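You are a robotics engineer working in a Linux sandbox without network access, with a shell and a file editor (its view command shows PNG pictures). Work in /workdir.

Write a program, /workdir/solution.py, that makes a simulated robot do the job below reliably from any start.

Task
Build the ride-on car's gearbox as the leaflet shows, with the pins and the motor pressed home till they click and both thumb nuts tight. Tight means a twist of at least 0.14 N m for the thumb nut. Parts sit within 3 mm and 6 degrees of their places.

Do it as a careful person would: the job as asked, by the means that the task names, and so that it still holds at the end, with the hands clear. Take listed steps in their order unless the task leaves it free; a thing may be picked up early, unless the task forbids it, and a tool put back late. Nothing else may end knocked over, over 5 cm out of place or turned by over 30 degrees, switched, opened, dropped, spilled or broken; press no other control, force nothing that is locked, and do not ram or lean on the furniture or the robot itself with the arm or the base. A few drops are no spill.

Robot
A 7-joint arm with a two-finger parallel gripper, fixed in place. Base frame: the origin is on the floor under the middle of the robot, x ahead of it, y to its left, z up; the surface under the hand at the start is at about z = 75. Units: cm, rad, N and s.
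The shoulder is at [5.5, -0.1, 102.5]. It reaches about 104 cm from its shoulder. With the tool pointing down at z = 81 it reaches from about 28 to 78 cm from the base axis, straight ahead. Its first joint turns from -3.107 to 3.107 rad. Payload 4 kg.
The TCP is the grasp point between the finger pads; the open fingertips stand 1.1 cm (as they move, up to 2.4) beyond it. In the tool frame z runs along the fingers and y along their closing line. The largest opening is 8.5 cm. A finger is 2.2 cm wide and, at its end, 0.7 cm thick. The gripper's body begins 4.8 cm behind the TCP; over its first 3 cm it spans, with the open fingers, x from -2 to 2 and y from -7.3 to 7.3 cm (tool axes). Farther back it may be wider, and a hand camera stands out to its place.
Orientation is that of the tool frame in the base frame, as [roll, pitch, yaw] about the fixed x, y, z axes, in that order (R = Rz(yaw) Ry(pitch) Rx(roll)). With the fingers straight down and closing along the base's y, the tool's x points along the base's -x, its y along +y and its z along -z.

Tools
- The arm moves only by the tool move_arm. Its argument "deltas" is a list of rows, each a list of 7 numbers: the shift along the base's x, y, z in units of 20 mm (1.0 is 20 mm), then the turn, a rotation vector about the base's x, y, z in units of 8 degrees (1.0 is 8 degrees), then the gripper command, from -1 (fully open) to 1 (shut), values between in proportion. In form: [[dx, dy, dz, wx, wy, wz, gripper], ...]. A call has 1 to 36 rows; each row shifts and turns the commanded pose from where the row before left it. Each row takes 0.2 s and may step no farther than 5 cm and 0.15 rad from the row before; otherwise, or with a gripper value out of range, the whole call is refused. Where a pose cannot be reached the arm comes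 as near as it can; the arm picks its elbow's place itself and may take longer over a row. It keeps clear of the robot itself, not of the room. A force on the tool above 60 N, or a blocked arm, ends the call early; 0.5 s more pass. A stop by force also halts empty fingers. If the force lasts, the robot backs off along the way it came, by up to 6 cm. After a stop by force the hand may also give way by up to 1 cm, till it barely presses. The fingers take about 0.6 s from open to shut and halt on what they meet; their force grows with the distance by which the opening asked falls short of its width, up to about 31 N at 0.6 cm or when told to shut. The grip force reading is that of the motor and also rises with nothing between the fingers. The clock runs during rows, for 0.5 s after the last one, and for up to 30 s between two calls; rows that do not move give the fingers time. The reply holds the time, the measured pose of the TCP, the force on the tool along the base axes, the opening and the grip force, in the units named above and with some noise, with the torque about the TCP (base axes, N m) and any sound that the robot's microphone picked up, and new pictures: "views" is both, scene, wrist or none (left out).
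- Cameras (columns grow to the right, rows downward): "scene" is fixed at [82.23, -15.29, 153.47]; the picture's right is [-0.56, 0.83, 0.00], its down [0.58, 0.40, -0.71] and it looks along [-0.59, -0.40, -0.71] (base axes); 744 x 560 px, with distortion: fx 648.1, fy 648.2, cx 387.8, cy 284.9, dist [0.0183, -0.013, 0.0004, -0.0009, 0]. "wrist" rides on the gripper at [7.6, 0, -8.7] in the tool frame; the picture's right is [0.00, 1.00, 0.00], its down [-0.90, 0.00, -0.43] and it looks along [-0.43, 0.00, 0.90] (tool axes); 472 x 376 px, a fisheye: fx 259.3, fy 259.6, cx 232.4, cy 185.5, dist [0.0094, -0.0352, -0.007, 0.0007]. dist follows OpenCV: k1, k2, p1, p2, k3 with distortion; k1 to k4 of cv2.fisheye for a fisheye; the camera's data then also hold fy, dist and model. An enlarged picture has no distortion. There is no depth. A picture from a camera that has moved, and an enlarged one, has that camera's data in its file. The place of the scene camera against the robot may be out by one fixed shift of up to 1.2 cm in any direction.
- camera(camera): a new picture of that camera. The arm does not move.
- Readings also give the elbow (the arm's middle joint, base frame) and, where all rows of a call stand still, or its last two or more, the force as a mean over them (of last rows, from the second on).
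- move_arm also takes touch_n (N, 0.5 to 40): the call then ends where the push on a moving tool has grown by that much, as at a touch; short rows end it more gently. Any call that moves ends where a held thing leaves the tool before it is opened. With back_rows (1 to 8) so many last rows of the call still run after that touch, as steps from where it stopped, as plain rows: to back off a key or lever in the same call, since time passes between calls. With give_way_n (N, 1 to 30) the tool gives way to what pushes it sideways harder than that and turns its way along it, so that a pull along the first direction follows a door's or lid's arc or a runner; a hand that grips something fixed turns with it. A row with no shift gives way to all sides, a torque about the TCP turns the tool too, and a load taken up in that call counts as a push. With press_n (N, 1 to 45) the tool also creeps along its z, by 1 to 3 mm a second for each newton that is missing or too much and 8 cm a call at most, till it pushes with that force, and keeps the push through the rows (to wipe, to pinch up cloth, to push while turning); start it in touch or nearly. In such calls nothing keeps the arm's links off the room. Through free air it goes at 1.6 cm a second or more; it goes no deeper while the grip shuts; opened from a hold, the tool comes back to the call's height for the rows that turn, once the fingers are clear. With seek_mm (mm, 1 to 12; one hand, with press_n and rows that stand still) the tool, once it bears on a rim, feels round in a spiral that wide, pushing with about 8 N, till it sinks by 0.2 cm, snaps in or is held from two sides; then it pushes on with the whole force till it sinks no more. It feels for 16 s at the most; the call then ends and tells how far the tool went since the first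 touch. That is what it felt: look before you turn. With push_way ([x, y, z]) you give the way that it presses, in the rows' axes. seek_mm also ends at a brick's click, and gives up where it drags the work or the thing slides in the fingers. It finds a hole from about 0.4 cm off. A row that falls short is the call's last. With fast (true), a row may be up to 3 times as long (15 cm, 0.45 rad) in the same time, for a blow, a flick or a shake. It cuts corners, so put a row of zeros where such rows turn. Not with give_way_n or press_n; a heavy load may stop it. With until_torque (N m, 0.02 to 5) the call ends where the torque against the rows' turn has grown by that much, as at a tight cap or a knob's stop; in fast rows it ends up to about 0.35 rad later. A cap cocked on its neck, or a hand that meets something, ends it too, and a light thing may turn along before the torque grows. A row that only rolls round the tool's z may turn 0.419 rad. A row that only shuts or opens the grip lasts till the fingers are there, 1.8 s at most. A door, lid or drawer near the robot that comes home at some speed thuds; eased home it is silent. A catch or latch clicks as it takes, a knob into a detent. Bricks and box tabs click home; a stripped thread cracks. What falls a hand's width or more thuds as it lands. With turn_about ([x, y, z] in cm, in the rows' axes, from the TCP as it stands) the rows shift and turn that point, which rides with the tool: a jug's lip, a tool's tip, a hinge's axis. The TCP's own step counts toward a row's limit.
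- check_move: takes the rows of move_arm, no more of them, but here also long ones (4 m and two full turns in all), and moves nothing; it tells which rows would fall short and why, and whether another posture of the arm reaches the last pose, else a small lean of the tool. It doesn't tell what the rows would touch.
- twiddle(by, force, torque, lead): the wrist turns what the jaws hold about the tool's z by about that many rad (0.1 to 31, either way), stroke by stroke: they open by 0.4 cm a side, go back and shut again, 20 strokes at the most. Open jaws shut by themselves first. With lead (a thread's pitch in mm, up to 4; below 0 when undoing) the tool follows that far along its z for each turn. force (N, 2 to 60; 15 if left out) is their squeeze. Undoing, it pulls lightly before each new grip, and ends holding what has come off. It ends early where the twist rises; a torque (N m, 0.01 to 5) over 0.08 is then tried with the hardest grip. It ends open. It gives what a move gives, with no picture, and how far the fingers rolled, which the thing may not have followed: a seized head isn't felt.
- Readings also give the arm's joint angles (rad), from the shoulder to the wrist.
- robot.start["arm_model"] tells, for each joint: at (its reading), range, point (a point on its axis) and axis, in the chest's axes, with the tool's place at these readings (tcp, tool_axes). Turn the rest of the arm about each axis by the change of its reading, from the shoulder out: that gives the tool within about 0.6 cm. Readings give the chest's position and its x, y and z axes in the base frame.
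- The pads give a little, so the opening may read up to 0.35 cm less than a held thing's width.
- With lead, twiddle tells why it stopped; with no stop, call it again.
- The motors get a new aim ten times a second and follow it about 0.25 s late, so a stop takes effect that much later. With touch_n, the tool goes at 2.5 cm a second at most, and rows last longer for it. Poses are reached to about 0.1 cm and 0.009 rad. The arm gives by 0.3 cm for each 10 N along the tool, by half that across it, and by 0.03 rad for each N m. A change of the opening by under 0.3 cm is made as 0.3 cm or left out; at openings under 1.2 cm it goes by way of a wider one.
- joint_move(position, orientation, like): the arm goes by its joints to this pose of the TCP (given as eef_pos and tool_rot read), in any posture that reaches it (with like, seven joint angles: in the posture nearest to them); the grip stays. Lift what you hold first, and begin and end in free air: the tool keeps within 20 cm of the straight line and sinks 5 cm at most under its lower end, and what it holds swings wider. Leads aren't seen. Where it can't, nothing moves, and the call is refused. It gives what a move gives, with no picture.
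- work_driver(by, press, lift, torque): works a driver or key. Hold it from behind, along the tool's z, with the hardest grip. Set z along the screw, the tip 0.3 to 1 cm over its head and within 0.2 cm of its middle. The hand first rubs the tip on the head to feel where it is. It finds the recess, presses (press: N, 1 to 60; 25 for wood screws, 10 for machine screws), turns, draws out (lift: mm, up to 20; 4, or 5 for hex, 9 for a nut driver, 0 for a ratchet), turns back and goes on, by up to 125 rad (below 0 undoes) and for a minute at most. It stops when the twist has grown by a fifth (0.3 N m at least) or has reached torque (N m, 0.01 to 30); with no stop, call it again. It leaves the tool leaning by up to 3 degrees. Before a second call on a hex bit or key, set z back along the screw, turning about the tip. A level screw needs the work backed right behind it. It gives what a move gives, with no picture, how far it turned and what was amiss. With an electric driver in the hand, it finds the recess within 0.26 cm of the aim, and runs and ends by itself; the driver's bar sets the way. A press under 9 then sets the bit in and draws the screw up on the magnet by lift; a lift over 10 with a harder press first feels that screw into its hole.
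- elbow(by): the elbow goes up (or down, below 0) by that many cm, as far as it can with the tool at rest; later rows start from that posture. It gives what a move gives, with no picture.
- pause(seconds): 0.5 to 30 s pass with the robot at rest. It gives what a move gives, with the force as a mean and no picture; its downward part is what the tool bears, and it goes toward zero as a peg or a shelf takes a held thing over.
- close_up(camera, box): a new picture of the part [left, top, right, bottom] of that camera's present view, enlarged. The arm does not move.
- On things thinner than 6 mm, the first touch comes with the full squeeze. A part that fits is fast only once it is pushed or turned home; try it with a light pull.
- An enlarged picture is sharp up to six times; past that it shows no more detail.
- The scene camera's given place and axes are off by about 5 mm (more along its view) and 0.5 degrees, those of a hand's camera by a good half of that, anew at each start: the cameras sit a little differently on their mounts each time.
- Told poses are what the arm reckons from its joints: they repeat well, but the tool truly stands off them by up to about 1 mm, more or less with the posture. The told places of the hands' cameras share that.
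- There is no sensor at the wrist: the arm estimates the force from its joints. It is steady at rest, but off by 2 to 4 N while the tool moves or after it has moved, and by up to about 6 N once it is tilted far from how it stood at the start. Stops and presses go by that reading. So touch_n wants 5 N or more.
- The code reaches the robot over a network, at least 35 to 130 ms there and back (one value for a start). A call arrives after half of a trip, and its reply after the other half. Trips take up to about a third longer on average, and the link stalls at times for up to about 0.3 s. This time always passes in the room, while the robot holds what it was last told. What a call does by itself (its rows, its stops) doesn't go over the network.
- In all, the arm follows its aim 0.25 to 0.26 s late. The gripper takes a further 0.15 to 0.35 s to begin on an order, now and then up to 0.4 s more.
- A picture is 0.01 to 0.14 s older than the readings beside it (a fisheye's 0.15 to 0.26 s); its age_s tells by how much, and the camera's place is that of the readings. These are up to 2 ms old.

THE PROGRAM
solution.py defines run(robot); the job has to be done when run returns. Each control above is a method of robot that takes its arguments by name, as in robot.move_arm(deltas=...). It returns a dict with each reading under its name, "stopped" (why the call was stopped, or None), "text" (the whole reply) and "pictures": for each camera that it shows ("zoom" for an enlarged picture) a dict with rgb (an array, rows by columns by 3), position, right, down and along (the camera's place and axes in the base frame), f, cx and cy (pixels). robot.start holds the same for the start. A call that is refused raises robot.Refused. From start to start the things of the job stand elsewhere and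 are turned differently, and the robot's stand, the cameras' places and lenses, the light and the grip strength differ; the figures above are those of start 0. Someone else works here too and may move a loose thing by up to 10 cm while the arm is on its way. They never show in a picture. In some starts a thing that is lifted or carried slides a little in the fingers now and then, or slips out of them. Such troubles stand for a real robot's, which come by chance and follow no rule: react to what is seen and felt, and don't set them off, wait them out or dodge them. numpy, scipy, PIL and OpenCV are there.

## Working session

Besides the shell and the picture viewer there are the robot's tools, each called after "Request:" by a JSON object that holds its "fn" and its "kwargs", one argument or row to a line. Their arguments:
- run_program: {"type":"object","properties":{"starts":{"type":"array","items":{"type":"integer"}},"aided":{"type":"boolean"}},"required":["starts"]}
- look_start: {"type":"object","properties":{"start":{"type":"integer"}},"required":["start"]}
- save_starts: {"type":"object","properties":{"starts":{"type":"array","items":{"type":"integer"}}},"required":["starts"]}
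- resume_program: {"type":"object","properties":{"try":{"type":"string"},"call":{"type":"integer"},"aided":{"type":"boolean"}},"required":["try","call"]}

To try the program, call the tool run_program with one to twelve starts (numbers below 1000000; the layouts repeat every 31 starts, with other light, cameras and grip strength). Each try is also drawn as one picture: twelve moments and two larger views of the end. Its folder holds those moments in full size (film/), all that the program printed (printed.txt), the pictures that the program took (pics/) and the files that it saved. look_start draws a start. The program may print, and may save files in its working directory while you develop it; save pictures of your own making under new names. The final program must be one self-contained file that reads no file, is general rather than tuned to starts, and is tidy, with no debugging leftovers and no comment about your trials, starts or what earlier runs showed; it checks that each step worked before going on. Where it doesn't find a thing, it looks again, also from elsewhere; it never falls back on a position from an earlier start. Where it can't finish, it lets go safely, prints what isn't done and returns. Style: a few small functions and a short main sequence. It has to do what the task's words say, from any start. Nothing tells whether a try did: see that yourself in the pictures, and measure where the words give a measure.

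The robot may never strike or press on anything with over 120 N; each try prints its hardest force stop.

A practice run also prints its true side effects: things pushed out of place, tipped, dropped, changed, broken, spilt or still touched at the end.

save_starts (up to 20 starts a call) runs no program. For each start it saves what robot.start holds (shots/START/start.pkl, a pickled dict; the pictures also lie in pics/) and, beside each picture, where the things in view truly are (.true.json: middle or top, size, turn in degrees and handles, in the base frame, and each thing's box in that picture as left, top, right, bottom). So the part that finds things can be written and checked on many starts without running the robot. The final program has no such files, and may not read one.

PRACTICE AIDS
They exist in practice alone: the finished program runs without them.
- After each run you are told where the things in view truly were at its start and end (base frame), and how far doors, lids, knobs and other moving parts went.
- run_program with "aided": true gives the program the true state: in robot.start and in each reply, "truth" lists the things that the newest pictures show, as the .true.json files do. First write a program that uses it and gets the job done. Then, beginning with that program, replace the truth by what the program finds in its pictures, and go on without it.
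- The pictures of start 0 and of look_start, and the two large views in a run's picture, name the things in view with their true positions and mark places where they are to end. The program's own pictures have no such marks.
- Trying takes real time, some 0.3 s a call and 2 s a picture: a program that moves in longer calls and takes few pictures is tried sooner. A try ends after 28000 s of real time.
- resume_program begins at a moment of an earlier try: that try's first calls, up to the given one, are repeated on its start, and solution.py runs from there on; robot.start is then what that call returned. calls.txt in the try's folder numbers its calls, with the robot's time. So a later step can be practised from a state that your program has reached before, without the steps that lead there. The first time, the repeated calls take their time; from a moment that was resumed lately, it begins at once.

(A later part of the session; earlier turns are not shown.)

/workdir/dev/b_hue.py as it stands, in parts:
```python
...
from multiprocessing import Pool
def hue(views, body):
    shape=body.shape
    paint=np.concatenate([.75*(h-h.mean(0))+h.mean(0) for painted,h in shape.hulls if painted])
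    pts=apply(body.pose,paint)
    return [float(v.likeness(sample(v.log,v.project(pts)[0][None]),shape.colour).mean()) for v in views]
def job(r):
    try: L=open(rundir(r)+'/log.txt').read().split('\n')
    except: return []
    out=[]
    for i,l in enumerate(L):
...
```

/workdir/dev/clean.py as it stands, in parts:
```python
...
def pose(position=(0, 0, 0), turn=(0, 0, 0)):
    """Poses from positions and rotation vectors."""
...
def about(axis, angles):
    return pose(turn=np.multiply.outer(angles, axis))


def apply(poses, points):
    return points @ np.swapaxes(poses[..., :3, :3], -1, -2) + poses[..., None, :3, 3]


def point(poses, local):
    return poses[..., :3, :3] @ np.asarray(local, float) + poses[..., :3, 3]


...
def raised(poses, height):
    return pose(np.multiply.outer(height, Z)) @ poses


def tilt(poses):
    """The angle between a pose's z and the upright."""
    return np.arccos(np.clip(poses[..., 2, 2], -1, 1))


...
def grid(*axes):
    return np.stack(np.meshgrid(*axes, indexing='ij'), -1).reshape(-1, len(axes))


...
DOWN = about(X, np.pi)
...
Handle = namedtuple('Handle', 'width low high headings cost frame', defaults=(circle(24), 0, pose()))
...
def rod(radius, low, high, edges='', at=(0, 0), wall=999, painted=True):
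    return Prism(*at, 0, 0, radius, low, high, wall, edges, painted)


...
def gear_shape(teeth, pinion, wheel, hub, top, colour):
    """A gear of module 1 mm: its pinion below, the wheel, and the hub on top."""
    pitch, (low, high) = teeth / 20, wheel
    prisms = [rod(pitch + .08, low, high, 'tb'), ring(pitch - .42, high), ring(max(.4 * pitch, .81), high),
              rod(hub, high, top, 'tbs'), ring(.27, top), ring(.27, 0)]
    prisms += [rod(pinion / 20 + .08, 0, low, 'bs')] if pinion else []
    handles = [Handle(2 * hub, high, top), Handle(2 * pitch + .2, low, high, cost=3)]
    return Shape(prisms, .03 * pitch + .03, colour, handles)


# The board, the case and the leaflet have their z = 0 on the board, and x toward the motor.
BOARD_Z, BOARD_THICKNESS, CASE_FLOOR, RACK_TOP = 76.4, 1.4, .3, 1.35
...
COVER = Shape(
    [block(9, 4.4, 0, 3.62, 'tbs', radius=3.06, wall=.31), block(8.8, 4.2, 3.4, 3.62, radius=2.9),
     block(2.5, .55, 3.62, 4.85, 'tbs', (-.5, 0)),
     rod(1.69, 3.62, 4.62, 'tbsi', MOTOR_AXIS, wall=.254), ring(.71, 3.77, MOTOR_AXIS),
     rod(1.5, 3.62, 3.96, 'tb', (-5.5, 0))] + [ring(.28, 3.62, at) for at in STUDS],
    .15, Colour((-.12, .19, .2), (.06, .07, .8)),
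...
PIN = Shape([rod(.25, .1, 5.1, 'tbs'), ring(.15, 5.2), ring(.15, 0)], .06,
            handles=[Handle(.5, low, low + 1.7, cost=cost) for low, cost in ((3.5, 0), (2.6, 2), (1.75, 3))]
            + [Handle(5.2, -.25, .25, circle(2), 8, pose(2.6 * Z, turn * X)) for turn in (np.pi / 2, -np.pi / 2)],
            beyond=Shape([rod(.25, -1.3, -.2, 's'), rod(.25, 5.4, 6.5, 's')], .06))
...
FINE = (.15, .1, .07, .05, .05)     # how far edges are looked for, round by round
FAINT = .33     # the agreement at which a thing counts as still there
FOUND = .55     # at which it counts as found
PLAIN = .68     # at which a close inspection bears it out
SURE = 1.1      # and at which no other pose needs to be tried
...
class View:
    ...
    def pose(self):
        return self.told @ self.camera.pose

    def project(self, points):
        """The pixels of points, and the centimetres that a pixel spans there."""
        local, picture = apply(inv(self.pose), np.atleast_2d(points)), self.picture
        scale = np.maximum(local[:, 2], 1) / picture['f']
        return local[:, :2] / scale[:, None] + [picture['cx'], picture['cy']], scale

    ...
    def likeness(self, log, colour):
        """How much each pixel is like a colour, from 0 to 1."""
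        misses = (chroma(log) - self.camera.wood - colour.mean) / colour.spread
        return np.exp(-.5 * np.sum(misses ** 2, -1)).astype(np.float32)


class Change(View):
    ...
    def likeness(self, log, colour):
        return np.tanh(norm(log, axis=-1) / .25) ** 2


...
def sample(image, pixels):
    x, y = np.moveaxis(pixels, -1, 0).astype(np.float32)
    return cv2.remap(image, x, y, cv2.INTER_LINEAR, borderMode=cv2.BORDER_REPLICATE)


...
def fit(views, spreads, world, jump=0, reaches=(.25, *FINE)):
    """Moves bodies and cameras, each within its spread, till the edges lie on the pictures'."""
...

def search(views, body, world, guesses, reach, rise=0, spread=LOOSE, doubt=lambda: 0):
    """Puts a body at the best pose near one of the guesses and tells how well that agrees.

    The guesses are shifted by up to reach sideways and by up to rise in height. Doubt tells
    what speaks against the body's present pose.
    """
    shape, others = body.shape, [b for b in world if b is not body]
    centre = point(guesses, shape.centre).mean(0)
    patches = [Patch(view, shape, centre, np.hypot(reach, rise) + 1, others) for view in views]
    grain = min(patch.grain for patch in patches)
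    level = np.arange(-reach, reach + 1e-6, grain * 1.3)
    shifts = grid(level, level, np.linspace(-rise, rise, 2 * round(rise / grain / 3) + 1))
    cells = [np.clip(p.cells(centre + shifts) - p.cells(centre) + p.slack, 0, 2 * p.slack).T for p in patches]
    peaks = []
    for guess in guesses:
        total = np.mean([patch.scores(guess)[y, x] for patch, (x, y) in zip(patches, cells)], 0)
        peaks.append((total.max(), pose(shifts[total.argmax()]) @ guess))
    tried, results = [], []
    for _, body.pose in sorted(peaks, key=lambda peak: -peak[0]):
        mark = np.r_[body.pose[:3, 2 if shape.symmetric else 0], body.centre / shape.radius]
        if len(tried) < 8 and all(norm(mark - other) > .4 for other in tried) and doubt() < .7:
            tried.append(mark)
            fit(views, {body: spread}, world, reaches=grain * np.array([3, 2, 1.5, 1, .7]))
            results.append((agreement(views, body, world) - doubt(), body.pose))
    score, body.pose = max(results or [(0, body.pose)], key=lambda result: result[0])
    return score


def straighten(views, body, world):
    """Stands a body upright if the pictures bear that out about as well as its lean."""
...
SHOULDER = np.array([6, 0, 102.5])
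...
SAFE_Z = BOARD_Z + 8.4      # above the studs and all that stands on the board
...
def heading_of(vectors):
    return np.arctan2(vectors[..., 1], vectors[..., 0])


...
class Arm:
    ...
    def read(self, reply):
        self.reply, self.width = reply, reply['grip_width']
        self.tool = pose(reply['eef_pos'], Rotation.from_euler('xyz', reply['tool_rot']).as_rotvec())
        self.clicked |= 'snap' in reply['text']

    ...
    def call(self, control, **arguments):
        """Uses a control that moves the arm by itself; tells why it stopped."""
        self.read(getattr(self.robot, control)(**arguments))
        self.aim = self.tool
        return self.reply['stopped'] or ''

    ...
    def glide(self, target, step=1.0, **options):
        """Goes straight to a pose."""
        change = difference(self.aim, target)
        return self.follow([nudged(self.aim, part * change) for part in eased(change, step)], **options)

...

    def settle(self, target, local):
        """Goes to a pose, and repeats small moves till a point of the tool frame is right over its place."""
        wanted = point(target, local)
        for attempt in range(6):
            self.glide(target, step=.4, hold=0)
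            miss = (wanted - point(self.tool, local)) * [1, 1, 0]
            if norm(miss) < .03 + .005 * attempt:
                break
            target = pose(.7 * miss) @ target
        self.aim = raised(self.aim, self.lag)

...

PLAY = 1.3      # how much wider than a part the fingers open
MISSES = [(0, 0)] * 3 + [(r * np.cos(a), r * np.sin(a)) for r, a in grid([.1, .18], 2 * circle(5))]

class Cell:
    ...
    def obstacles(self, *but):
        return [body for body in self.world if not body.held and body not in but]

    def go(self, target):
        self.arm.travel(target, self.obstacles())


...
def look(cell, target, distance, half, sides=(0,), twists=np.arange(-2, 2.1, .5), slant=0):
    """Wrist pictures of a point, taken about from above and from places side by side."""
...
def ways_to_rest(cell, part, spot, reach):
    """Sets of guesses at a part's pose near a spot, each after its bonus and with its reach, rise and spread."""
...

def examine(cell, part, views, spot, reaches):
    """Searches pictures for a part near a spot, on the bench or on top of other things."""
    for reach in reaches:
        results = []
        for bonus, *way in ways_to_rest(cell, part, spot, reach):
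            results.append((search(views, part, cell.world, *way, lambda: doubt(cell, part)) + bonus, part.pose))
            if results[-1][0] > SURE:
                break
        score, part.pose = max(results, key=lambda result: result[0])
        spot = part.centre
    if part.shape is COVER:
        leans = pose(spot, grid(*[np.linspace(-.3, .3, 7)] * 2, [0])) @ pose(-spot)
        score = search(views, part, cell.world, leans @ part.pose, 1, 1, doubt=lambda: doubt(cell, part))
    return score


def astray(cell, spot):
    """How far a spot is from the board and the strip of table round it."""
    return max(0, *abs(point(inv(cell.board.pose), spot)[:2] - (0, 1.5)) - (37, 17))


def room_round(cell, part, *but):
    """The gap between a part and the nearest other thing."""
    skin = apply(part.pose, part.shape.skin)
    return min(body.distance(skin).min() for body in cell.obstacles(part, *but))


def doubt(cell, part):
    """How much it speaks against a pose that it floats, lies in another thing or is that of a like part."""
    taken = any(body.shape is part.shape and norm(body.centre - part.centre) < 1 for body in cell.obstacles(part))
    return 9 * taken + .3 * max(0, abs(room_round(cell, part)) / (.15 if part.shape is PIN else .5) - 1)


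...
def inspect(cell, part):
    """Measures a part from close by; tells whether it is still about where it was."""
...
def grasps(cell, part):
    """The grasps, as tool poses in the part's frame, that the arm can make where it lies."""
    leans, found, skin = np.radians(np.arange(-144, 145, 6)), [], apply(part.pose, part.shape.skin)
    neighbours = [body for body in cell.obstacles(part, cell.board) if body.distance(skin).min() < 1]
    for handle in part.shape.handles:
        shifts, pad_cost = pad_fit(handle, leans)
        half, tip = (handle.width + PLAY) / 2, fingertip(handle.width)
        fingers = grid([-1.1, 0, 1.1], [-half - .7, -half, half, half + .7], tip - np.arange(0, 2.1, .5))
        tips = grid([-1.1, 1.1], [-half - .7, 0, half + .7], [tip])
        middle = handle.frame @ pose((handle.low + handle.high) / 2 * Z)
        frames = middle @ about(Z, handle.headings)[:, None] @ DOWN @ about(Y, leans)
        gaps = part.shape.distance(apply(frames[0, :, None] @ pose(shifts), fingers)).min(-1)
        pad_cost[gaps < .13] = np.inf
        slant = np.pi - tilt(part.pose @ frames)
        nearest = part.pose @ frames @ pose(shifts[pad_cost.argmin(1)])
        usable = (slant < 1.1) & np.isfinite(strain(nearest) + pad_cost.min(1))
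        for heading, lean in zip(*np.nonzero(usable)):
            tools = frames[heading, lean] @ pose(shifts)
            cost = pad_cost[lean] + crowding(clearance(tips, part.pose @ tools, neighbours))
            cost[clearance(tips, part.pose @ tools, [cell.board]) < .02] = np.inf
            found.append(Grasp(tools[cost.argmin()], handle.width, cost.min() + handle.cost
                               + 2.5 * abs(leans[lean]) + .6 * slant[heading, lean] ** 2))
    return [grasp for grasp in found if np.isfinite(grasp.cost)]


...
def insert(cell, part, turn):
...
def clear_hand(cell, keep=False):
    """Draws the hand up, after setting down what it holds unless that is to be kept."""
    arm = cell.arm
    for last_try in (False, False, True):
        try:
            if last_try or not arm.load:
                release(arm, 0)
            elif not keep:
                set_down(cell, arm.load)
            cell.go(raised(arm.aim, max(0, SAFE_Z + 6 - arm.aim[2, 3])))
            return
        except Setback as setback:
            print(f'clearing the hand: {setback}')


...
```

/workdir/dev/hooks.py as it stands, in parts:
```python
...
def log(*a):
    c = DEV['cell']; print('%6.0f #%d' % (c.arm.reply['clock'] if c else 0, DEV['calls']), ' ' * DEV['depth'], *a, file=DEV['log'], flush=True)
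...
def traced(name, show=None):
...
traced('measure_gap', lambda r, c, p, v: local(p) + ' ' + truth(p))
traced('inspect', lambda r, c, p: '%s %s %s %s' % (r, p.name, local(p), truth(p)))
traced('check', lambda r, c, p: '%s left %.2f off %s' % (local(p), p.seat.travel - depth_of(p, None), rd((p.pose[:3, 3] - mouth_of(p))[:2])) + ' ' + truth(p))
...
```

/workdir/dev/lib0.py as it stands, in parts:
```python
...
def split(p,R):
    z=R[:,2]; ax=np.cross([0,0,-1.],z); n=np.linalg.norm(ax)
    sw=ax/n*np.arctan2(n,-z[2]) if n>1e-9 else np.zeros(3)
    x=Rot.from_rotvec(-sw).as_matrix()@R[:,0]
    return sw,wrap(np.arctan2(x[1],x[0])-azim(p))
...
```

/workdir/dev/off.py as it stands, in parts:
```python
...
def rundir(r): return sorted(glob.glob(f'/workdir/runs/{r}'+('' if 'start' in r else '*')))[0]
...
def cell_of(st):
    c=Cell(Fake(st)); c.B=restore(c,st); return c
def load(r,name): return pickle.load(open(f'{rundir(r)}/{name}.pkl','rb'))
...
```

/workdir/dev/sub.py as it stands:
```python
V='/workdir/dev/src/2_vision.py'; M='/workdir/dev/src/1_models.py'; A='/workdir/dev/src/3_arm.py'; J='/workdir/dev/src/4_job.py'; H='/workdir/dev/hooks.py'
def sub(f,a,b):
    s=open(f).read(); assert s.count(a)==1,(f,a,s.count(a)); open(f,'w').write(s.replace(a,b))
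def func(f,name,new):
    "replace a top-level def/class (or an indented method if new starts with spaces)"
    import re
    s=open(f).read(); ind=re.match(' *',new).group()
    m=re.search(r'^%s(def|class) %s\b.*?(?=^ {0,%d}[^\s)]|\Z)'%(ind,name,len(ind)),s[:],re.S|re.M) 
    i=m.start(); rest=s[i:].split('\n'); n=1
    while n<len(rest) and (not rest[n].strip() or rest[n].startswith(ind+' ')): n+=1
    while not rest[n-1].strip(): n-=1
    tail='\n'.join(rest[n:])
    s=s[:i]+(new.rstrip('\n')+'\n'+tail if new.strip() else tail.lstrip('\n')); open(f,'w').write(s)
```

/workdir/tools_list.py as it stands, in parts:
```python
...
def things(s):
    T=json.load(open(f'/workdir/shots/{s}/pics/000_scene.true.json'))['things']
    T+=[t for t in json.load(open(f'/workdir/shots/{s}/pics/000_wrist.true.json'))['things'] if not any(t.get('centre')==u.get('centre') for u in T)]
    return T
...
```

View /tmp/v.png

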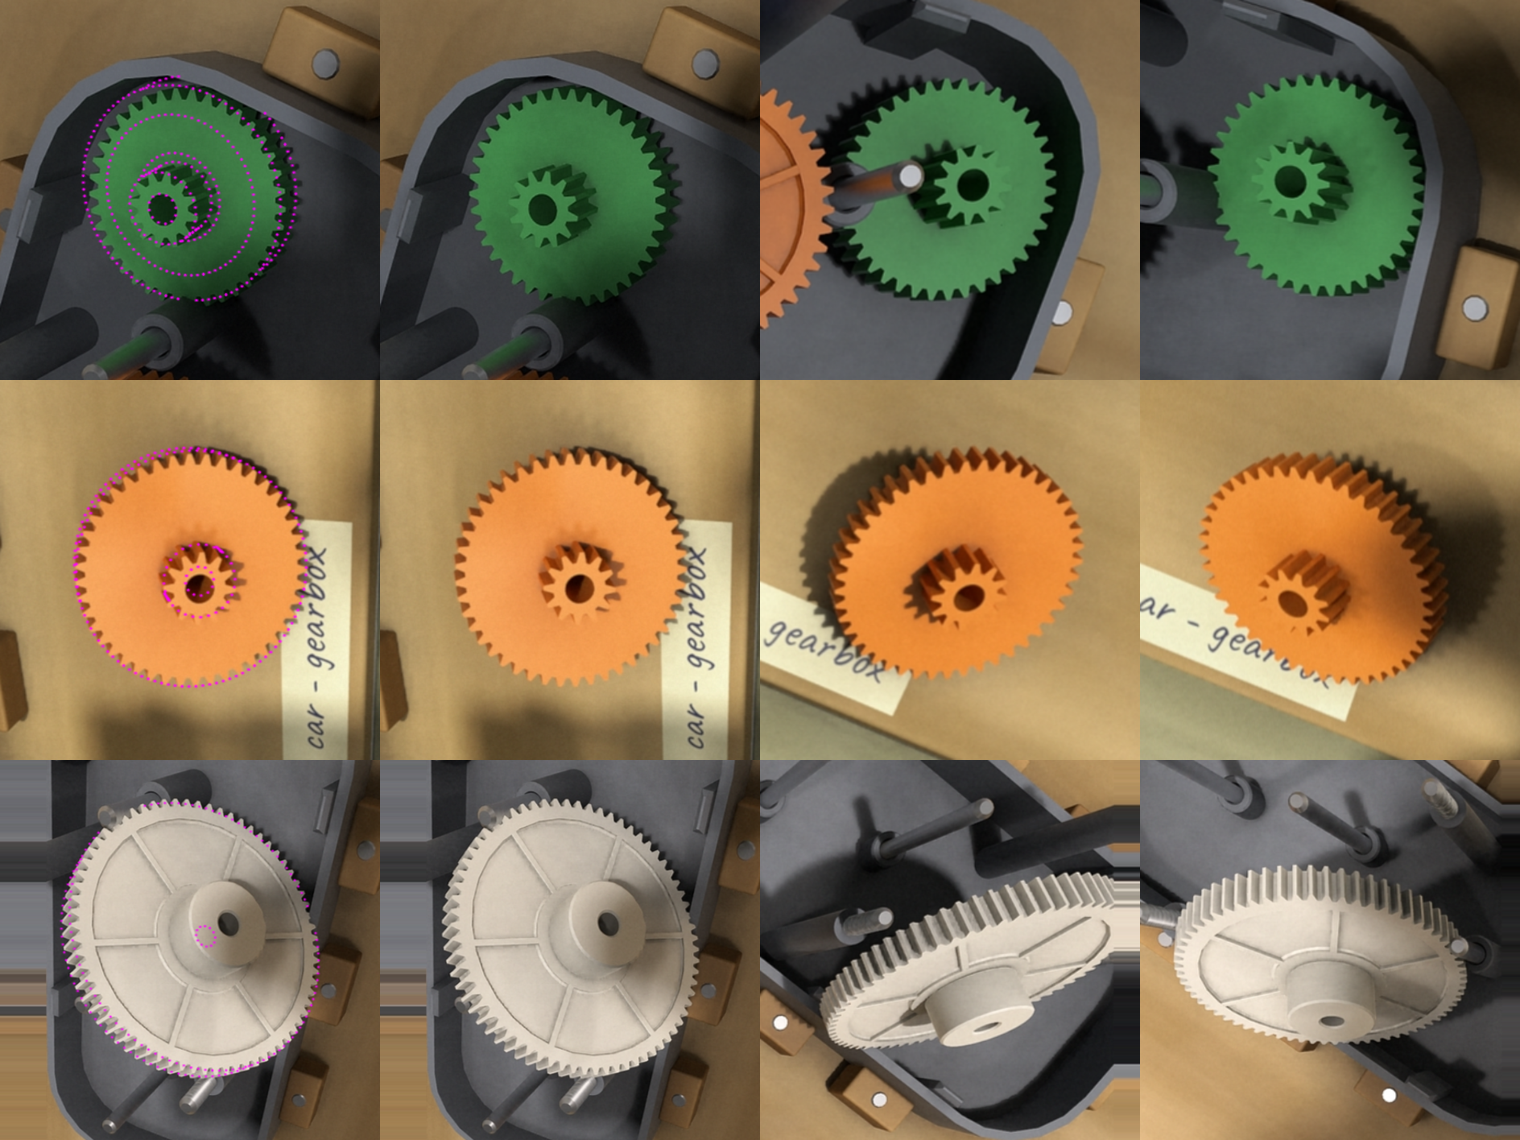

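```bash
cd /workdir/dev; cat > /tmp/ed.py <<'EOF'
import sys; sys.path.insert(0,'/workdir/dev')
from sub import *
sub(V,'''def search(views''','''def hue(views, body):
    """How much of a body's colour the best of the views shows within its painted prisms."""
    hulls = [.75 * hull + .25 * hull.mean(0) for painted, hull in body.shape.hulls if painted]
    points = apply(body.pose, np.concatenate(hulls))
    return max(view.likeness(sample(view.log, view.project(points)[0][None]), body.shape.colour).mean()
               for view in views)


def search(views''')
func(J,'examine','''def examine(cell, part, views, spot, reaches):
    """Searches pictures for a part near a spot, on the bench or on top of other things."""
    for reach in reaches:
        results = []
        for bonus, *way in ways_to_rest(cell, part, spot, reach):
            score = search(views, part, cell.world, *way, lambda: doubt(cell, part, views))
            results.append((score + bonus, part.pose))
            if score + bonus > SURE:
                break
        score, part.pose = max(results, key=lambda result: result[0])
        spot = part.centre
    return score


def reconsider(cell, part, views, score):
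    """Tries small leans of a part's pose and of that pose turned over; keeps what agrees best."""
    prism = max(part.shape.prisms, key=lambda prism: prism.radius)
    middle, found = pose((prism.low + prism.high) / 2 * Z), part.pose
    leans, results = pose(turn=grid(*[np.linspace(-.3, .3, 7)] * 2, [0])), [(score, found)]
    for turn in (pose(), DOWN)[:1 + part.shape.symmetric]:
        guesses = found @ middle @ turn @ leans @ inv(middle)
        score = search(views, part, cell.world, guesses, 1, 1, doubt=lambda: doubt(cell, part, views))
        results.append((score, part.pose))
    if DBG: print('   ', [(round(float(s), 2), round(np.degrees(tilt(p)))) for s, p in results], end='')
    score, part.pose = max(results, key=lambda result: result[0])
    return score
''')
func(J,'doubt','''def doubt(cell, part, views):
    """How much it speaks against a pose that it lacks colour, floats, lies in another thing or is a like part's."""
    taken = any(body.shape is part.shape and norm(body.centre - part.centre) < 1 for body in cell.obstacles(part))
    if taken or part.shape.colour and hue(views, part) < .12:
        return 9
    return .3 * max(0, abs(room_round(cell, part)) / (.15 if part.shape is PIN else .5) - 1)
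''')
sub(J,"PLAY = 1.3","DBG = 1\nPLAY = 1.3")
EOF
python3 /tmp/ed.py; cat > b_rec.py <<'EOF'
from off import *
import re
from multiprocessing import Pool
def cases(r):
    try: L=open(rundir(r)+'/log.txt').read().split('\n')
    except: return []
    out=[]
    for i,l in enumerate(L):
        m=re.search(r'inspect (\w+) (.*?) \[.*ERR@\d+ (\[.*?\]) tilt (\d+)/(\d+)',l)
        if m and 'pin' not in m.group(2) and norm(eval(m.group(3)))<3:
            j=i
            while 'search' not in L[j]: j-=1
            ss=[]
            while 'search' in L[j] and L[j].split('[')[1].count(',')==2 and (not ss or L[j].split('#')[1][:4]==L[j+1].split('#')[1][:4]): ss.append(float(re.search(r'score (\S+)',L[j]).group(1))); j-=1
            if ss and (max(ss)<1.1 or 'cover' in l) and (int(m.group(5))>8 or max(ss)<.8): out.append((r,int(re.search(r'search(\d+)',L[j+1]).group(1)),m.group(2),int(m.group(5)),m.group(4),max(ss)))
    return out
def job(a):
    r,n,name,tt,old,os_=a
    f=load(r,'f%03d'%n); c=cell_of(f['before']); p=c.B[name]; V=[view(r,k,c) for k in f['views']]; t=time.time()
    import io,contextlib; b=io.StringIO()
    with contextlib.redirect_stdout(b):
        s=examine(c,p,V,p.centre,[2]); s=reconsider(c,p,V,s)
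    print(r,n,name,'truth',tt,'old',old,os_,'| new %.2f %.0f'%(s,np.degrees(tilt(p.pose))),b.getvalue(),'%.0fs'%(time.time()-t),flush=True)
if __name__=='__main__':
    C=sum([cases(os.path.basename(d)) for d in sorted(glob.glob('/workdir/runs/02[2-5]*'))],[]); print(len(C))
    Pool(2).map(job,C,1)
EOF
OMP_NUM_THREADS=1 timeout 560 python3 b_rec.py
```

```text
71
022_start31 178 thumb nut 2 truth 0 old 152 0.71 | new 1.84 0     [(1.84, 0), (1.63, 2), (1.28, 178)] 3s
022_start33 177 thumb nut 2 truth 0 old 152 0.72 | new 1.83 0     [(1.83, 0), (1.62, 1), (1.29, 178)] 2s
022_start33 124 green gear truth 35 old 35 1.02 | new 1.02 34     [(1.02, 34), (1.02, 34), (0.84, 149)] 5s
022_start37 132 cover truth 12 old 11 1.58 | new 1.62 12     [(1.58, 10), (1.62, 12)] 4s
022_start37 130 cover truth 12 old 12 1.62 | new 1.62 11     [(1.62, 11), (1.61, 12)] 4s
022_start37 135 cover truth 12 old 9 1.46 | new 1.61 12     [(1.46, 8), (1.61, 12)] 4s
022_start37 138 cover truth 12 old 11 1.59 | new 1.62 12     [(1.59, 10), (1.62, 12)] 4s
022_start37 140 cover truth 12 old 11 1.54 | new 1.61 12     [(1.54, 9), (1.61, 12)] 4s
022_start37 143 cover truth 12 old 9 1.43 | new 1.61 12     [(1.43, 8), (1.61, 12)] 4s
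022_start37 146 cover truth 12 old 11 1.58 | new 1.60 12     [(1.58, 11), (1.6, 12)] 4s
022_start37 149 cover truth 12 old 12 1.6 | new 1.62 12     [(1.6, 11), (1.62, 12)] 4s
022_start37 153 cover truth 12 old 11 1.55 | new 1.60 12     [(1.55, 10), (1.6, 12)] 4s
022_start37 151 cover truth 12 old 12 1.59 | new 1.61 12     [(1.59, 11), (1.61, 12)] 4s
022_start39 99 output gear truth 0 old 0 0.65 | new 1.17 6     [(1.13, 0), (1.17, 6), (0.65, 179)] 4s
022_start38 110 orange gear truth 30 old 30 1.03 | new 1.03 30     [(1.03, 30), (1.03, 30), (0.86, 150)] 6s
022_start39 102 output gear truth 0 old 0 0.68 | new 1.16 1     [(1.16, 0), (1.16, 1), (0.57, 179)] 5s
022_start39 114 output gear truth 0 old 0 0.72 | new 1.22 5     [(1.2, 0), (1.22, 5), (0.54, 179)] 4s
022_start39 146 green gear truth 35 old 36 0.97 | new 0.98 36     [(0.97, 36), (0.98, 36), (0.79, 148)] 5s
022_start39 149 green gear truth 35 old 34 0.97 | new 0.99 34     [(0.97, 32), (0.99, 34), (0.74, 144)] 5s
023_start37 1 cover truth 12 old 11 1.58 | new 1.62 12     [(1.58, 10), (1.62, 12)] 4s
022_start47 119 green gear truth 15 old 15 0.88 | new 0.88 15     [(0.88, 15), (0.88, 15), (0.63, 168)] 5s
024_start35 109 green gear truth 13 old 14 0.86 | new 0.89 13     [(0.86, 13), (0.89, 13), (0.55, 161)] 6s
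024_start34 174 cover truth 0 old 1 0.58 | new 0.61 5     [(0.58, 1), (0.61, 5)] 8s
024_start36 218 orange gear truth 30 old 30 0.95 | new 0.95 30     [(0.95, 30), (0.95, 30), (0.8, 149)] 5s
024_start36 108 motor truth 48 old 49 0.98 | new 0.98 50     [(0.98, 50), (0.98, 49), (0.32, 148)] 7s
024_start36 221 orange gear truth 30 old 30 0.92 | new 0.92 30     [(0.92, 30), (0.92, 30), (0.78, 149)] 5s
024_start36 224 orange gear truth 30 old 30 0.94 | new 0.96 30     [(0.94, 30), (0.96, 30), (0.8, 149)] 5s
024_start36 227 orange gear truth 30 old 30 0.95 | new 0.95 30     [(0.95, 30), (0.95, 30), (0.81, 149)] 5s
024_start36 292 motor truth 49 old 50 1.01 | new 1.01 50     [(1.01, 50), (0.99, 50), (0.3, 146)] 7s
024_start36 294 motor truth 49 old 50 0.98 | new 1.00 50     [(0.98, 50), (1.0, 50), (0.37, 137)] 7s
024_start36 296 motor truth 49 old 50 1.0 | new 1.00 50     [(1.0, 50), (0.98, 50), (0.29, 146)] 8s
024_start36 298 motor truth 49 old 50 0.96 | new 0.97 50     [(0.96, 50), (0.97, 50), (0.11, 123)] 7s
024_start36 300 motor truth 49 old 50 0.96 | new 0.98 50     [(0.96, 50), (0.98, 50), (0.1, 110)] 8s
024_start36 302 motor truth 49 old 50 0.98 | new 0.98 50     [(0.98, 50), (0.97, 50), (0.32, 148)] 7s
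024_start36 304 motor truth 49 old 50 0.99 | new 1.00 50     [(0.99, 50), (1.0, 50), (0.3, 147)] 7s
024_start36 306 motor truth 49 old 50 0.93 | new 0.93 50     [(0.93, 50), (0.93, 50), (0.39, 132)] 8s
024_start36 308 motor truth 49 old 50 0.99 | new 1.00 50     [(0.99, 50), (1.0, 50), (0.31, 147)] 7s
024_start36 310 motor truth 49 old 50 0.94 | new 0.94 51     [(0.94, 51), (0.92, 49), (0.3, 145)] 7s
024_start45 133 cover truth 15 old 6 1.08 | new 1.58 15     [(1.08, 6), (1.58, 15)] 8s
024_start45 138 cover truth 13 old 9 1.29 | new 1.53 13     [(1.29, 8), (1.53, 13)] 5s
024_start64 131 green gear truth 35 old 34 1.04 | new 1.05 34     [(1.04, 35), (1.05, 34), (0.79, 141)] 6s
025_start67 60 motor truth 48 old 52 0.72 | new 1.10 48     [(0.72, 52), (1.1, 48), (0.44, 142)] 7s
025_start67 140 orange gear truth 30 old 30 0.94 | new 0.94 30     [(0.94, 30), (0.94, 30), (0.77, 148)] 5s
025_start70 121 green gear truth 35 old 34 1.0 | new 1.00 33     [(1.0, 33), (1.0, 36), (0.78, 157)] 5s
025_start71 126 blue gear truth 115 old 125 0.5 | new 0.69 114     [(0.43, 125), (0.69, 114), (0.65, 69)] 20s
025_start71 134 blue gear truth 115 old 65 0.73 | new 0.74 115     [(0.73, 65), (0.74, 65), (0.74, 115)] 21s
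025_start71 140 blue gear truth 115 old 115 0.74 | new 0.78 114     [(0.74, 116), (0.78, 114), (0.75, 67)] 21s
025_start71 145 blue gear truth 115 old 116 0.74 | new 0.76 67     [(0.72, 116), (0.75, 115), (0.76, 67)] 21s
025_start71 150 blue gear truth 115 old 115 0.74 | new 0.75 115     [(0.74, 115), (0.75, 115), (0.74, 65)] 21s
025_start71 155 blue gear truth 115 old 116 0.74 | new 0.77 115     [(0.74, 116), (0.77, 115), (0.74, 67)] 21s
025_start73 128 output gear truth 62 old 117 0.76 | new 0.92 63     [(0.64, 117), (0.81, 116), (0.92, 63)] 21s
025_start78 96 blue gear truth 115 old 115 0.83 | new 0.88 66     [(0.71, 115), (0.84, 115), (0.88, 66)] 21s
025_start78 123 orange gear truth 150 old 156 0.65 | new 0.67 153     [(0.65, 156), (0.67, 153), (0.67, 27)] 6s
025_start78 163 orange gear truth 150 old 157 0.68 | new 0.68 158     [(0.68, 157), (0.68, 158), (0.65, 25)] 6s
025_start78 190 orange gear truth 150 old 155 0.68 | new 0.68 158     [(0.68, 155), (0.68, 158), (0.66, 27)] 6s
025_start78 242 orange gear truth 150 old 148 0.62 | new 0.65 157     [(0.62, 148), (0.65, 157), (0.62, 24)] 5s
025_start80 229 thumb nut 2 truth 180 old 0 0.97 | new 1.75 180     [(1.17, 0), (1.55, 1), (1.75, 180)] 3s
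025_start80 198 thumb nut 2 truth 129 old 63 0.97 | new 1.38 128     [(0.61, 63), (1.24, 52), (1.38, 128)] 19s
025_start81 215 green gear truth 180 old 157 0.54 | new 0.56 21     [(0.54, 157), (0.5, 178), (0.56, 21)] 20s
025_start81 225 green gear truth 180 old 166 0.59 | new 0.58 176     [(0.56, 166), (0.58, 176), (0.57, 23)] 18s
025_start81 238 green gear truth 180 old 10 0.65 | new 0.65 10     [(0.65, 10), (0.63, 9), (0.56, 174)] 18s
025_start81 261 green gear truth 180 old 9 0.63 | new 0.67 13     [(0.63, 9), (0.67, 13), (0.61, 164)] 18s
025_start81 327 green gear truth 180 old 171 0.6 | new 0.57 171     [(0.57, 171), (0.55, 178), (0.57, 3)] 18s
025_start81 362 green gear truth 180 old 9 0.61 | new 0.63 12     [(0.6, 9), (0.63, 12), (0.6, 164)] 18s
025_start81 381 green gear truth 180 old 8 0.64 | new 0.64 8     [(0.64, 8), (0.64, 10), (0.58, 170)] 18s
025_start81 400 green gear truth 180 old 9 0.61 | new 0.62 11     [(0.61, 9), (0.62, 11), (0.55, 169)] 19s
025_start81 421 green gear truth 180 old 9 0.6 | new 0.60 10     [(0.6, 9), (0.6, 10), (0.56, 170)] 18s
025_start93 221 thumb nut 1 truth 0 old 62 0.4 | new 0.38 61     [(0.28, 62), (0.38, 61), (0.35, 119)] 9s
025_start93 282 thumb nut 1 truth 0 old 39 0.37 | new 0.25 39     [(0.25, 39), (0.0, 23), (0.0, 155)] 9s
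025_start93 392 thumb nut 1 truth 0 old 93 0.37 | new 0.29 85     [(0.25, 93), (0.29, 85), (0.0, 76)] 8s
025_start93 412 thumb nut 1 truth 0 old 1 0.46 | new 0.34 1     [(0.34, 1), (0.0, 25), (0.0, 155)] 9s
```

```bash
cd /workdir/dev; cat > /tmp/ed.py <<'EOF'
import sys; sys.path.insert(0,'/workdir/dev')
from sub import *
sub(J,"DBG = 1\n","")
func(J,'reconsider','''def reconsider(cell, part, views, score):
    """Tries small leans of a part's pose and of that pose turned over; keeps what agrees best."""
    prism = max(part.shape.prisms, key=lambda prism: prism.radius)
    middle, found = pose((prism.low + prism.high) / 2 * Z), part.pose
    leans, results = pose(turn=grid(*[np.linspace(-.3, .3, 7)] * 2, [0])), [(score, found)]
    for turn in (pose(), DOWN)[:1 + part.shape.symmetric]:
        guesses = found @ middle @ turn @ leans @ inv(middle)
        score = search(views, part, cell.world, guesses, 1, 1, doubt=lambda: doubt(cell, part, views))
        results.append((score + .09 * (part.pose[2, 2] < 0), part.pose))    # an underside has fewer lines
    score, part.pose = max(results, key=lambda result: result[0])
    return score
''')
func(J,'inspect','''def inspect(cell, part, bar=PLAIN):
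    """Measures a part from close by, twice if in doubt; tells whether it is still about where it was."""
    spot, size, coloured = part.centre, part.shape.radius, bool(part.shape.colour)
    views = [view for sides, slant in (((0,), .65), ((-10, 10), .25))
             for view in look(cell, spot, 21 + size / 2, size + 2.5, sides, slant=slant)]
    score = examine(cell, part, views, spot, [2])
    if coloured and score > 0 and (score < SURE or part.shape is COVER):
        score = reconsider(cell, part, views, score)
    if score < bar:
        return coloured and bar > FOUND and score > FAINT and inspect(cell, part, FOUND)
    fit(views, {part: (.3, .3, .3, .1, .1, .1)}, cell.world, reaches=FINE[1:])
    if tilt(part.pose) < .2:
        straighten(views, part, cell.world)
    return True
''')
sub(M,'''    prisms += [rod(pinion / 20 + .08, 0, low, 'bs')] if pinion else []
    handles = [Handle(2 * hub, high, top), Handle(2 * pitch + .2, low, high, cost=3)]
''','''    handles = [Handle(2 * hub, high, top), Handle(2 * pitch + .2, low, high, cost=3)]
    if pinion:
        prisms.append(rod(pinion / 20 + .08, 0, low, 'bs'))
        handles.append(Handle(pinion / 10 + .16, 0, low, cost=5))
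''')
sub(J,"np.arange(-144, 145, 6)","np.arange(-174, 181, 6)")
sub(A,'''    def settle(self''','''    def unwind(self):
        """Where the elbow has swung out or the wrist is bent backward, takes the usual posture high up."""
        joints, heading = self.reply['joint angles'], float(heading_of(self.tool[:3, 3] - SHOULDER))
        if abs(joints[2]) > .6 or joints[5] < 0:
            self.glide(raised(self.aim, 110 - self.aim[2, 3]), step=3)
            self.call('joint_move', position=(SHOULDER + point(about(Z, heading), (42, 0, 8))).tolist(),
                      orientation=[np.pi, 0, heading], like=[heading, .3, 0, 1.4, 0, 1.4, 0])

    def settle(self''')
sub(J,'''            cell.go(raised(arm.aim, max(0, SAFE_Z + 6 - arm.aim[2, 3])))
            return
        except Setback as setback:''','''            arm.glide(raised(arm.aim, max(0, SAFE_Z + 6 - arm.aim[2, 3])), step=2)
            arm.unwind()
            return
        except (Setback, arm.robot.Refused) as setback:''')
sub(H,"traced('inspect', lambda r, c, p:","traced('inspect', lambda r, c, p, *a:")
EOF
python3 /tmp/ed.py; cd /workdir/runs; python3 - <<'EOF'
import glob,re,numpy as np
for d in sorted(glob.glob('02[45]*')):
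    try: Q=np.array([eval(m) for m in re.findall(r' q (\[.*?\])',open(d+'/raw.txt').read())])
    except Exception as e: continue
    if len(Q): print(d,len(Q),'q3',np.percentile(Q[:,2],[0,5,50,95,100]),'q5',np.percentile(Q[:,4],[0,100]),'q6',np.percentile(Q[:,5],[0,5,100]))
EOF
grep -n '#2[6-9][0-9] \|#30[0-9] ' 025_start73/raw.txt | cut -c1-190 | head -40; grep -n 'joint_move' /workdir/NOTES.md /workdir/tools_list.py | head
```

```text
024_start32 439 q3 [-0.8 -0.6  0.1  0.7  1.3] q5 [-0.8  0.8] q6 [0.3 0.4 1.5]
024_start34 413 q3 [-0.7 -0.   0.4  0.9  1.2] q5 [-1.2  0.3] q6 [0.3 0.5 1.5]
024_start35 409 q3 [-1.3 -0.8 -0.2  0.4  1.3] q5 [-0.8  1. ] q6 [0.3 0.5 1.5]
024_start36 501 q3 [-1.2 -0.8 -0.2  0.3  0.8] q5 [-0.6  1.3] q6 [0.1 0.5 1.5]
024_start41 378 q3 [-0.4  0.2  0.9  1.4  1.7] q5 [-1.5  0.3] q6 [0.3 0.5 1.5]
024_start43 371 q3 [-0.9 -0.5  0.1  0.6  1. ] q5 [-0.7  0.6] q6 [0.3 0.4 1.3]
024_start44 436 q3 [-0.6 -0.1  0.2  0.6  1. ] q5 [-1.   0.4] q6 [0.3 0.4 2. ]
024_start45 433 q3 [-1.1 -0.8 -0.3  0.3  1.1] q5 [-0.8  1.1] q6 [0.3 0.5 1.6]
024_start48 385 q3 [-0.6 -0.4  0.2  0.7  1.1] q5 [-0.8  0.7] q6 [0.3 0.4 1.5]
024_start50 392 q3 [1.  1.  1.9 2.2 2.7] q5 [0.2 2.3] q6 [0.3 0.8 1.9]
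024_start62 408 q3 [-0.8 -0.5  0.   0.3  0.9] q5 [-0.7  1.1] q6 [0.3 0.4 1.5]
024_start64 431 q3 [-1.6 -1.1 -0.7  0.1  0.8] q5 [-0.7  1.3] q6 [0.3 0.6 1.7]
025_start67 416 q3 [-0.4  0.   0.3  1.   1. ] q5 [-1.   0.6] q6 [0.1 0.4 1.5]
025_start68 191 q3 [-0.4 -0.2  0.1  0.8  1. ] q5 [-1.1  0.4] q6 [0.4 0.4 1.5]
025_start69 37 q3 [-1.1 -1.  -0.4  0.3  0.3] q5 [-0.2  0.5] q6 [0.3 0.4 1.5]
025_start70 475 q3 [-1.2 -0.8 -0.3  0.2  0.9] q5 [-0.7  1.2] q6 [0.3 0.5 1.6]
025_start71 460 q3 [-0.6 -0.1  0.3  0.7  1.5] q5 [-1.1  0.7] q6 [0.3 0.4 1.8]
025_start73 233 q3 [-2.3 -2.3  0.4  0.8  1.4] q5 [-2.4  0.3] q6 [-2.1 -2.   1.5]
025_start77 445 q3 [-1.3 -0.4  0.3  1.1  1.3] q5 [-1.2  1. ] q6 [0.3 0.5 1.4]
025_start78 360 q3 [-1.3 -0.8 -0.   0.3  0.6] q5 [-1.   1.5] q6 [0.3 0.4 1.9]
025_start80 523 q3 [-1.1 -0.7 -0.1  0.4  1. ] q5 [-1.   1.1] q6 [0.3 0.4 1.8]
025_start81 423 q3 [-1.6 -1.3 -0.6 -0.3  0.1] q5 [-0.7  1.5] q6 [0.3 0.4 1.8]
025_start93 487 q3 [-0.9 -0.6 -0.1  0.5  0.9] q5 [-1.   1.2] q6 [0.3 0.4 1.5]
025_start95 313 q3 [-1.6 -1.1 -0.5  1.9  1.9] q5 [0.  2.2] q6 [-1.6 -1.6  1.6]
325:   981 #260 move_arm 2 [42.2, -54.35, 92.35] F [0.6, -1.2, 2.0] w 8.47 q [-0.9, 0.6, 0.2, 1.5, -0.3, 0.5, 1.8] []
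327:   987 #262 move_arm 25 [51.9, -45.44, 91.9] F [-1.1, -1.3, 0.6] w 8.47 q [-0.4, 0.7, 0.7, 1.5, -0.6, 0.7, 0.3] []
329:   990 #264 move_arm 13 [35.73, -57.33, 91.85] F [0.8, -1.2, 2.5] w 8.47 q [-0.8, 0.7, 0.5, 1.5, -0.6, 0.8, 0.7] []
331:  1010 #266 move_arm 25 [24.24, -55.01, 90.63] F [-0.3, -1.6, 0.4] w 8.47 q [-0.6, 0.7, 0.9, 1.8, -1.1, 0.6, -0.6] []
333:  1015 #268 move_arm 22 [30.56, -51.81, 90.13] F [-1.7, -2.7, 0.6] w 8.47 q [-0.6, 0.6, 0.7, 1.7, -0.6, 0.6, 0.3] []
335:  1019 #270 move_arm 13 [11.29, -57.09, 90.14] F [1.0, -1.4, 0.7] w 8.47 q [-1.2, 0.6, 0.6, 1.7, -0.7, 0.6, 0.8] []
337:  1032 #272 move_arm 14 [22.99, -57.76, 82.9] F [-0.6, -1.9, -0.1] w 3.4 q [-1.7, 0.8, -0.6, 2.0, -0.8, -0.6, 0.6] []
339:  1034 #274 move_arm 1 [23.0, -57.76, 82.92] F [-0.6, -2.0, -0.1] w 3.4 q [-1.7, 0.8, -0.6, 2.0, -0.8, -0.6, 0.6] []
341:  1035 #275 move_arm 3 [22.99, -57.76, 82.92] F [-0.6, -2.0, 0.0] w 4.25 q [-1.7, 0.8, -0.6, 2.0, -0.8, -0.6, 0.6] []
343:  1036 #276 move_arm 2 [22.99, -57.76, 82.92] F [-0.7, -2.0, -0.1] w 4.25 q [-1.7, 0.8, -0.6, 2.0, -0.8, -0.6, 0.6] []
345:  1040 #277 move_arm 13 [23.05, -57.78, 90.84] F [-0.5, -1.2, -0.2] w 4.2 q [-1.6, 0.6, -0.5, 2.0, -1.1, -0.3, 0.8] []
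347:  1044 #278 move_arm 19 [25.03, -55.52, 90.98] F [-1.2, -1.8, 0.5] w 4.25 q [-1.6, 0.6, -0.6, 1.8, -2.2, -0.5, 0.8] []
349:  1050 #280 move_arm 22 [31.37, -52.25, 90.52] F [-0.3, -1.3, 1.8] w 4.2 q [-1.6, 0.8, -1.0, 1.7, -2.1, -0.8, 2.1] []
351:  1053 #282 move_arm 13 [12.05, -57.77, 90.49] F [-0.2, -1.7, 0.7] w 4.2 q [-2.1, 0.8, -1.1, 1.7, -2.1, -0.8, 2.6] []
353:  1054 #283 move_arm 2 [12.21, -57.76, 90.5] F [-1.3, -1.0, 1.3] w 4.2 q [-2.1, 0.8, -1.1, 1.7, -2.1, -0.8, 2.5] []
355:  1068 #285 move_arm 15 [23.46, -57.59, 82.53] F [-0.7, -1.6, 1.5] w 3.4 q [-1.8, 1.0, -0.9, 2.1, -0.7, -0.9, 0.7] []
357:  1072 #287 move_arm 15 [24.1, -60.61, 79.91] F [-0.1, -1.5, 2.2] w 3.4 q [-1.8, 1.1, -0.8, 2.0, -0.7, -0.9, 0.7] []
359:  1073 #288 move_arm 3 [24.07, -60.53, 79.92] F [-0.4, -1.7, 1.4] w 0.0 q [-1.8, 1.1, -0.8, 2.0, -0.7, -0.9, 0.7] []
361:  1074 #289 move_arm 1 [24.07, -60.53, 79.91] F [-0.4, -1.7, 1.4] w 0.0 q [-1.8, 1.1, -0.8, 2.0, -0.7, -0.9, 0.7] []
363:  1076 #290 move_arm 3 [24.07, -60.53, 79.91] F [-0.3, -1.7, 1.4] w 0.8 q [-1.8, 1.1, -0.8, 2.0, -0.7, -0.9, 0.7] []
365:  1077 #291 move_arm 2 [24.07, -60.53, 79.92] F [-0.3, -1.7, 1.4] w 0.8 q [-1.8, 1.1, -0.8, 2.0, -0.7, -0.9, 0.7] []
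367:  1081 #292 move_arm 18 [24.08, -60.56, 90.82] F [-0.4, -1.8, 0.6] w 0.8 q [-1.8, 0.8, -0.9, 2.0, -1.0, -0.6, 0.9] []
369:  1085 #293 move_arm 18 [25.35, -55.67, 90.98] F [-0.9, -1.8, 1.2] w 0.8 q [-1.8, 0.8, -1.0, 1.8, -1.9, -0.7, 0.6] []
371:  1091 #295 move_arm 22 [31.7, -52.4, 90.53] F [-1.2, -2.6, -0.2] w 0.8 q [-1.7, 0.9, -1.2, 1.7, -1.9, -1.0, 2.0] []
373:  1092 #296 move_arm 2 [31.48, -52.46, 90.53] F [0.1, -1.6, 0.5] w 0.8 q [-1.7, 0.9, -1.2, 1.7, -1.9, -1.0, 2.0] []
375:  1096 #298 move_arm 13 [12.18, -58.01, 90.44] F [0.4, -0.9, 0.8] w 0.8 q [-2.2, 1.0, -1.3, 1.7, -1.9, -1.0, 2.4] []
377:  1108 #300 move_arm 27 [60.21, -40.56, 106.59] F [-0.3, -3.2, 1.2] w 8.53 q [-1.1, 0.9, -1.3, 1.0, -2.1, -1.4, 2.6] []
379:  1111 #302 move_arm 12 [43.96, -43.34, 108.34] F [0.3, -0.8, 1.0] w 8.53 q [-1.4, 0.8, -1.4, 1.1, -2.2, -1.6, 2.6] []
381:  1115 #304 move_arm 13 [23.59, -42.3, 108.43] F [-0.7, -2.1, 0.8] w 8.53 q [-2.0, 0.7, -1.6, 1.5, -2.3, -1.5, 2.5] []
383:  1118 #306 move_arm 13 [4.0, -41.77, 108.4] F [0.5, -1.0, 1.3] w 8.53 q [-2.6, 0.6, -1.7, 1.6, -2.4, -1.5, 2.4] []
385:  1133 #308 move_arm 29 [0.77, -40.75, 97.61] F [0.1, -1.6, 1.7] w 8.53 q [-2.4, 1.4, -2.3, 2.0, -1.8, -2.1, 3.1] ['out of reach, approached as far as the arm can: row 16 (row 16: joint 
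387:  1134 #309 move_arm 1 [0.77, -40.74, 97.65] F [-0.4, -1.6, 1.9] w 8.53 q [-2.4, 1.4, -2.3, 2.0, -1.8, -2.1, 3.1] []
```

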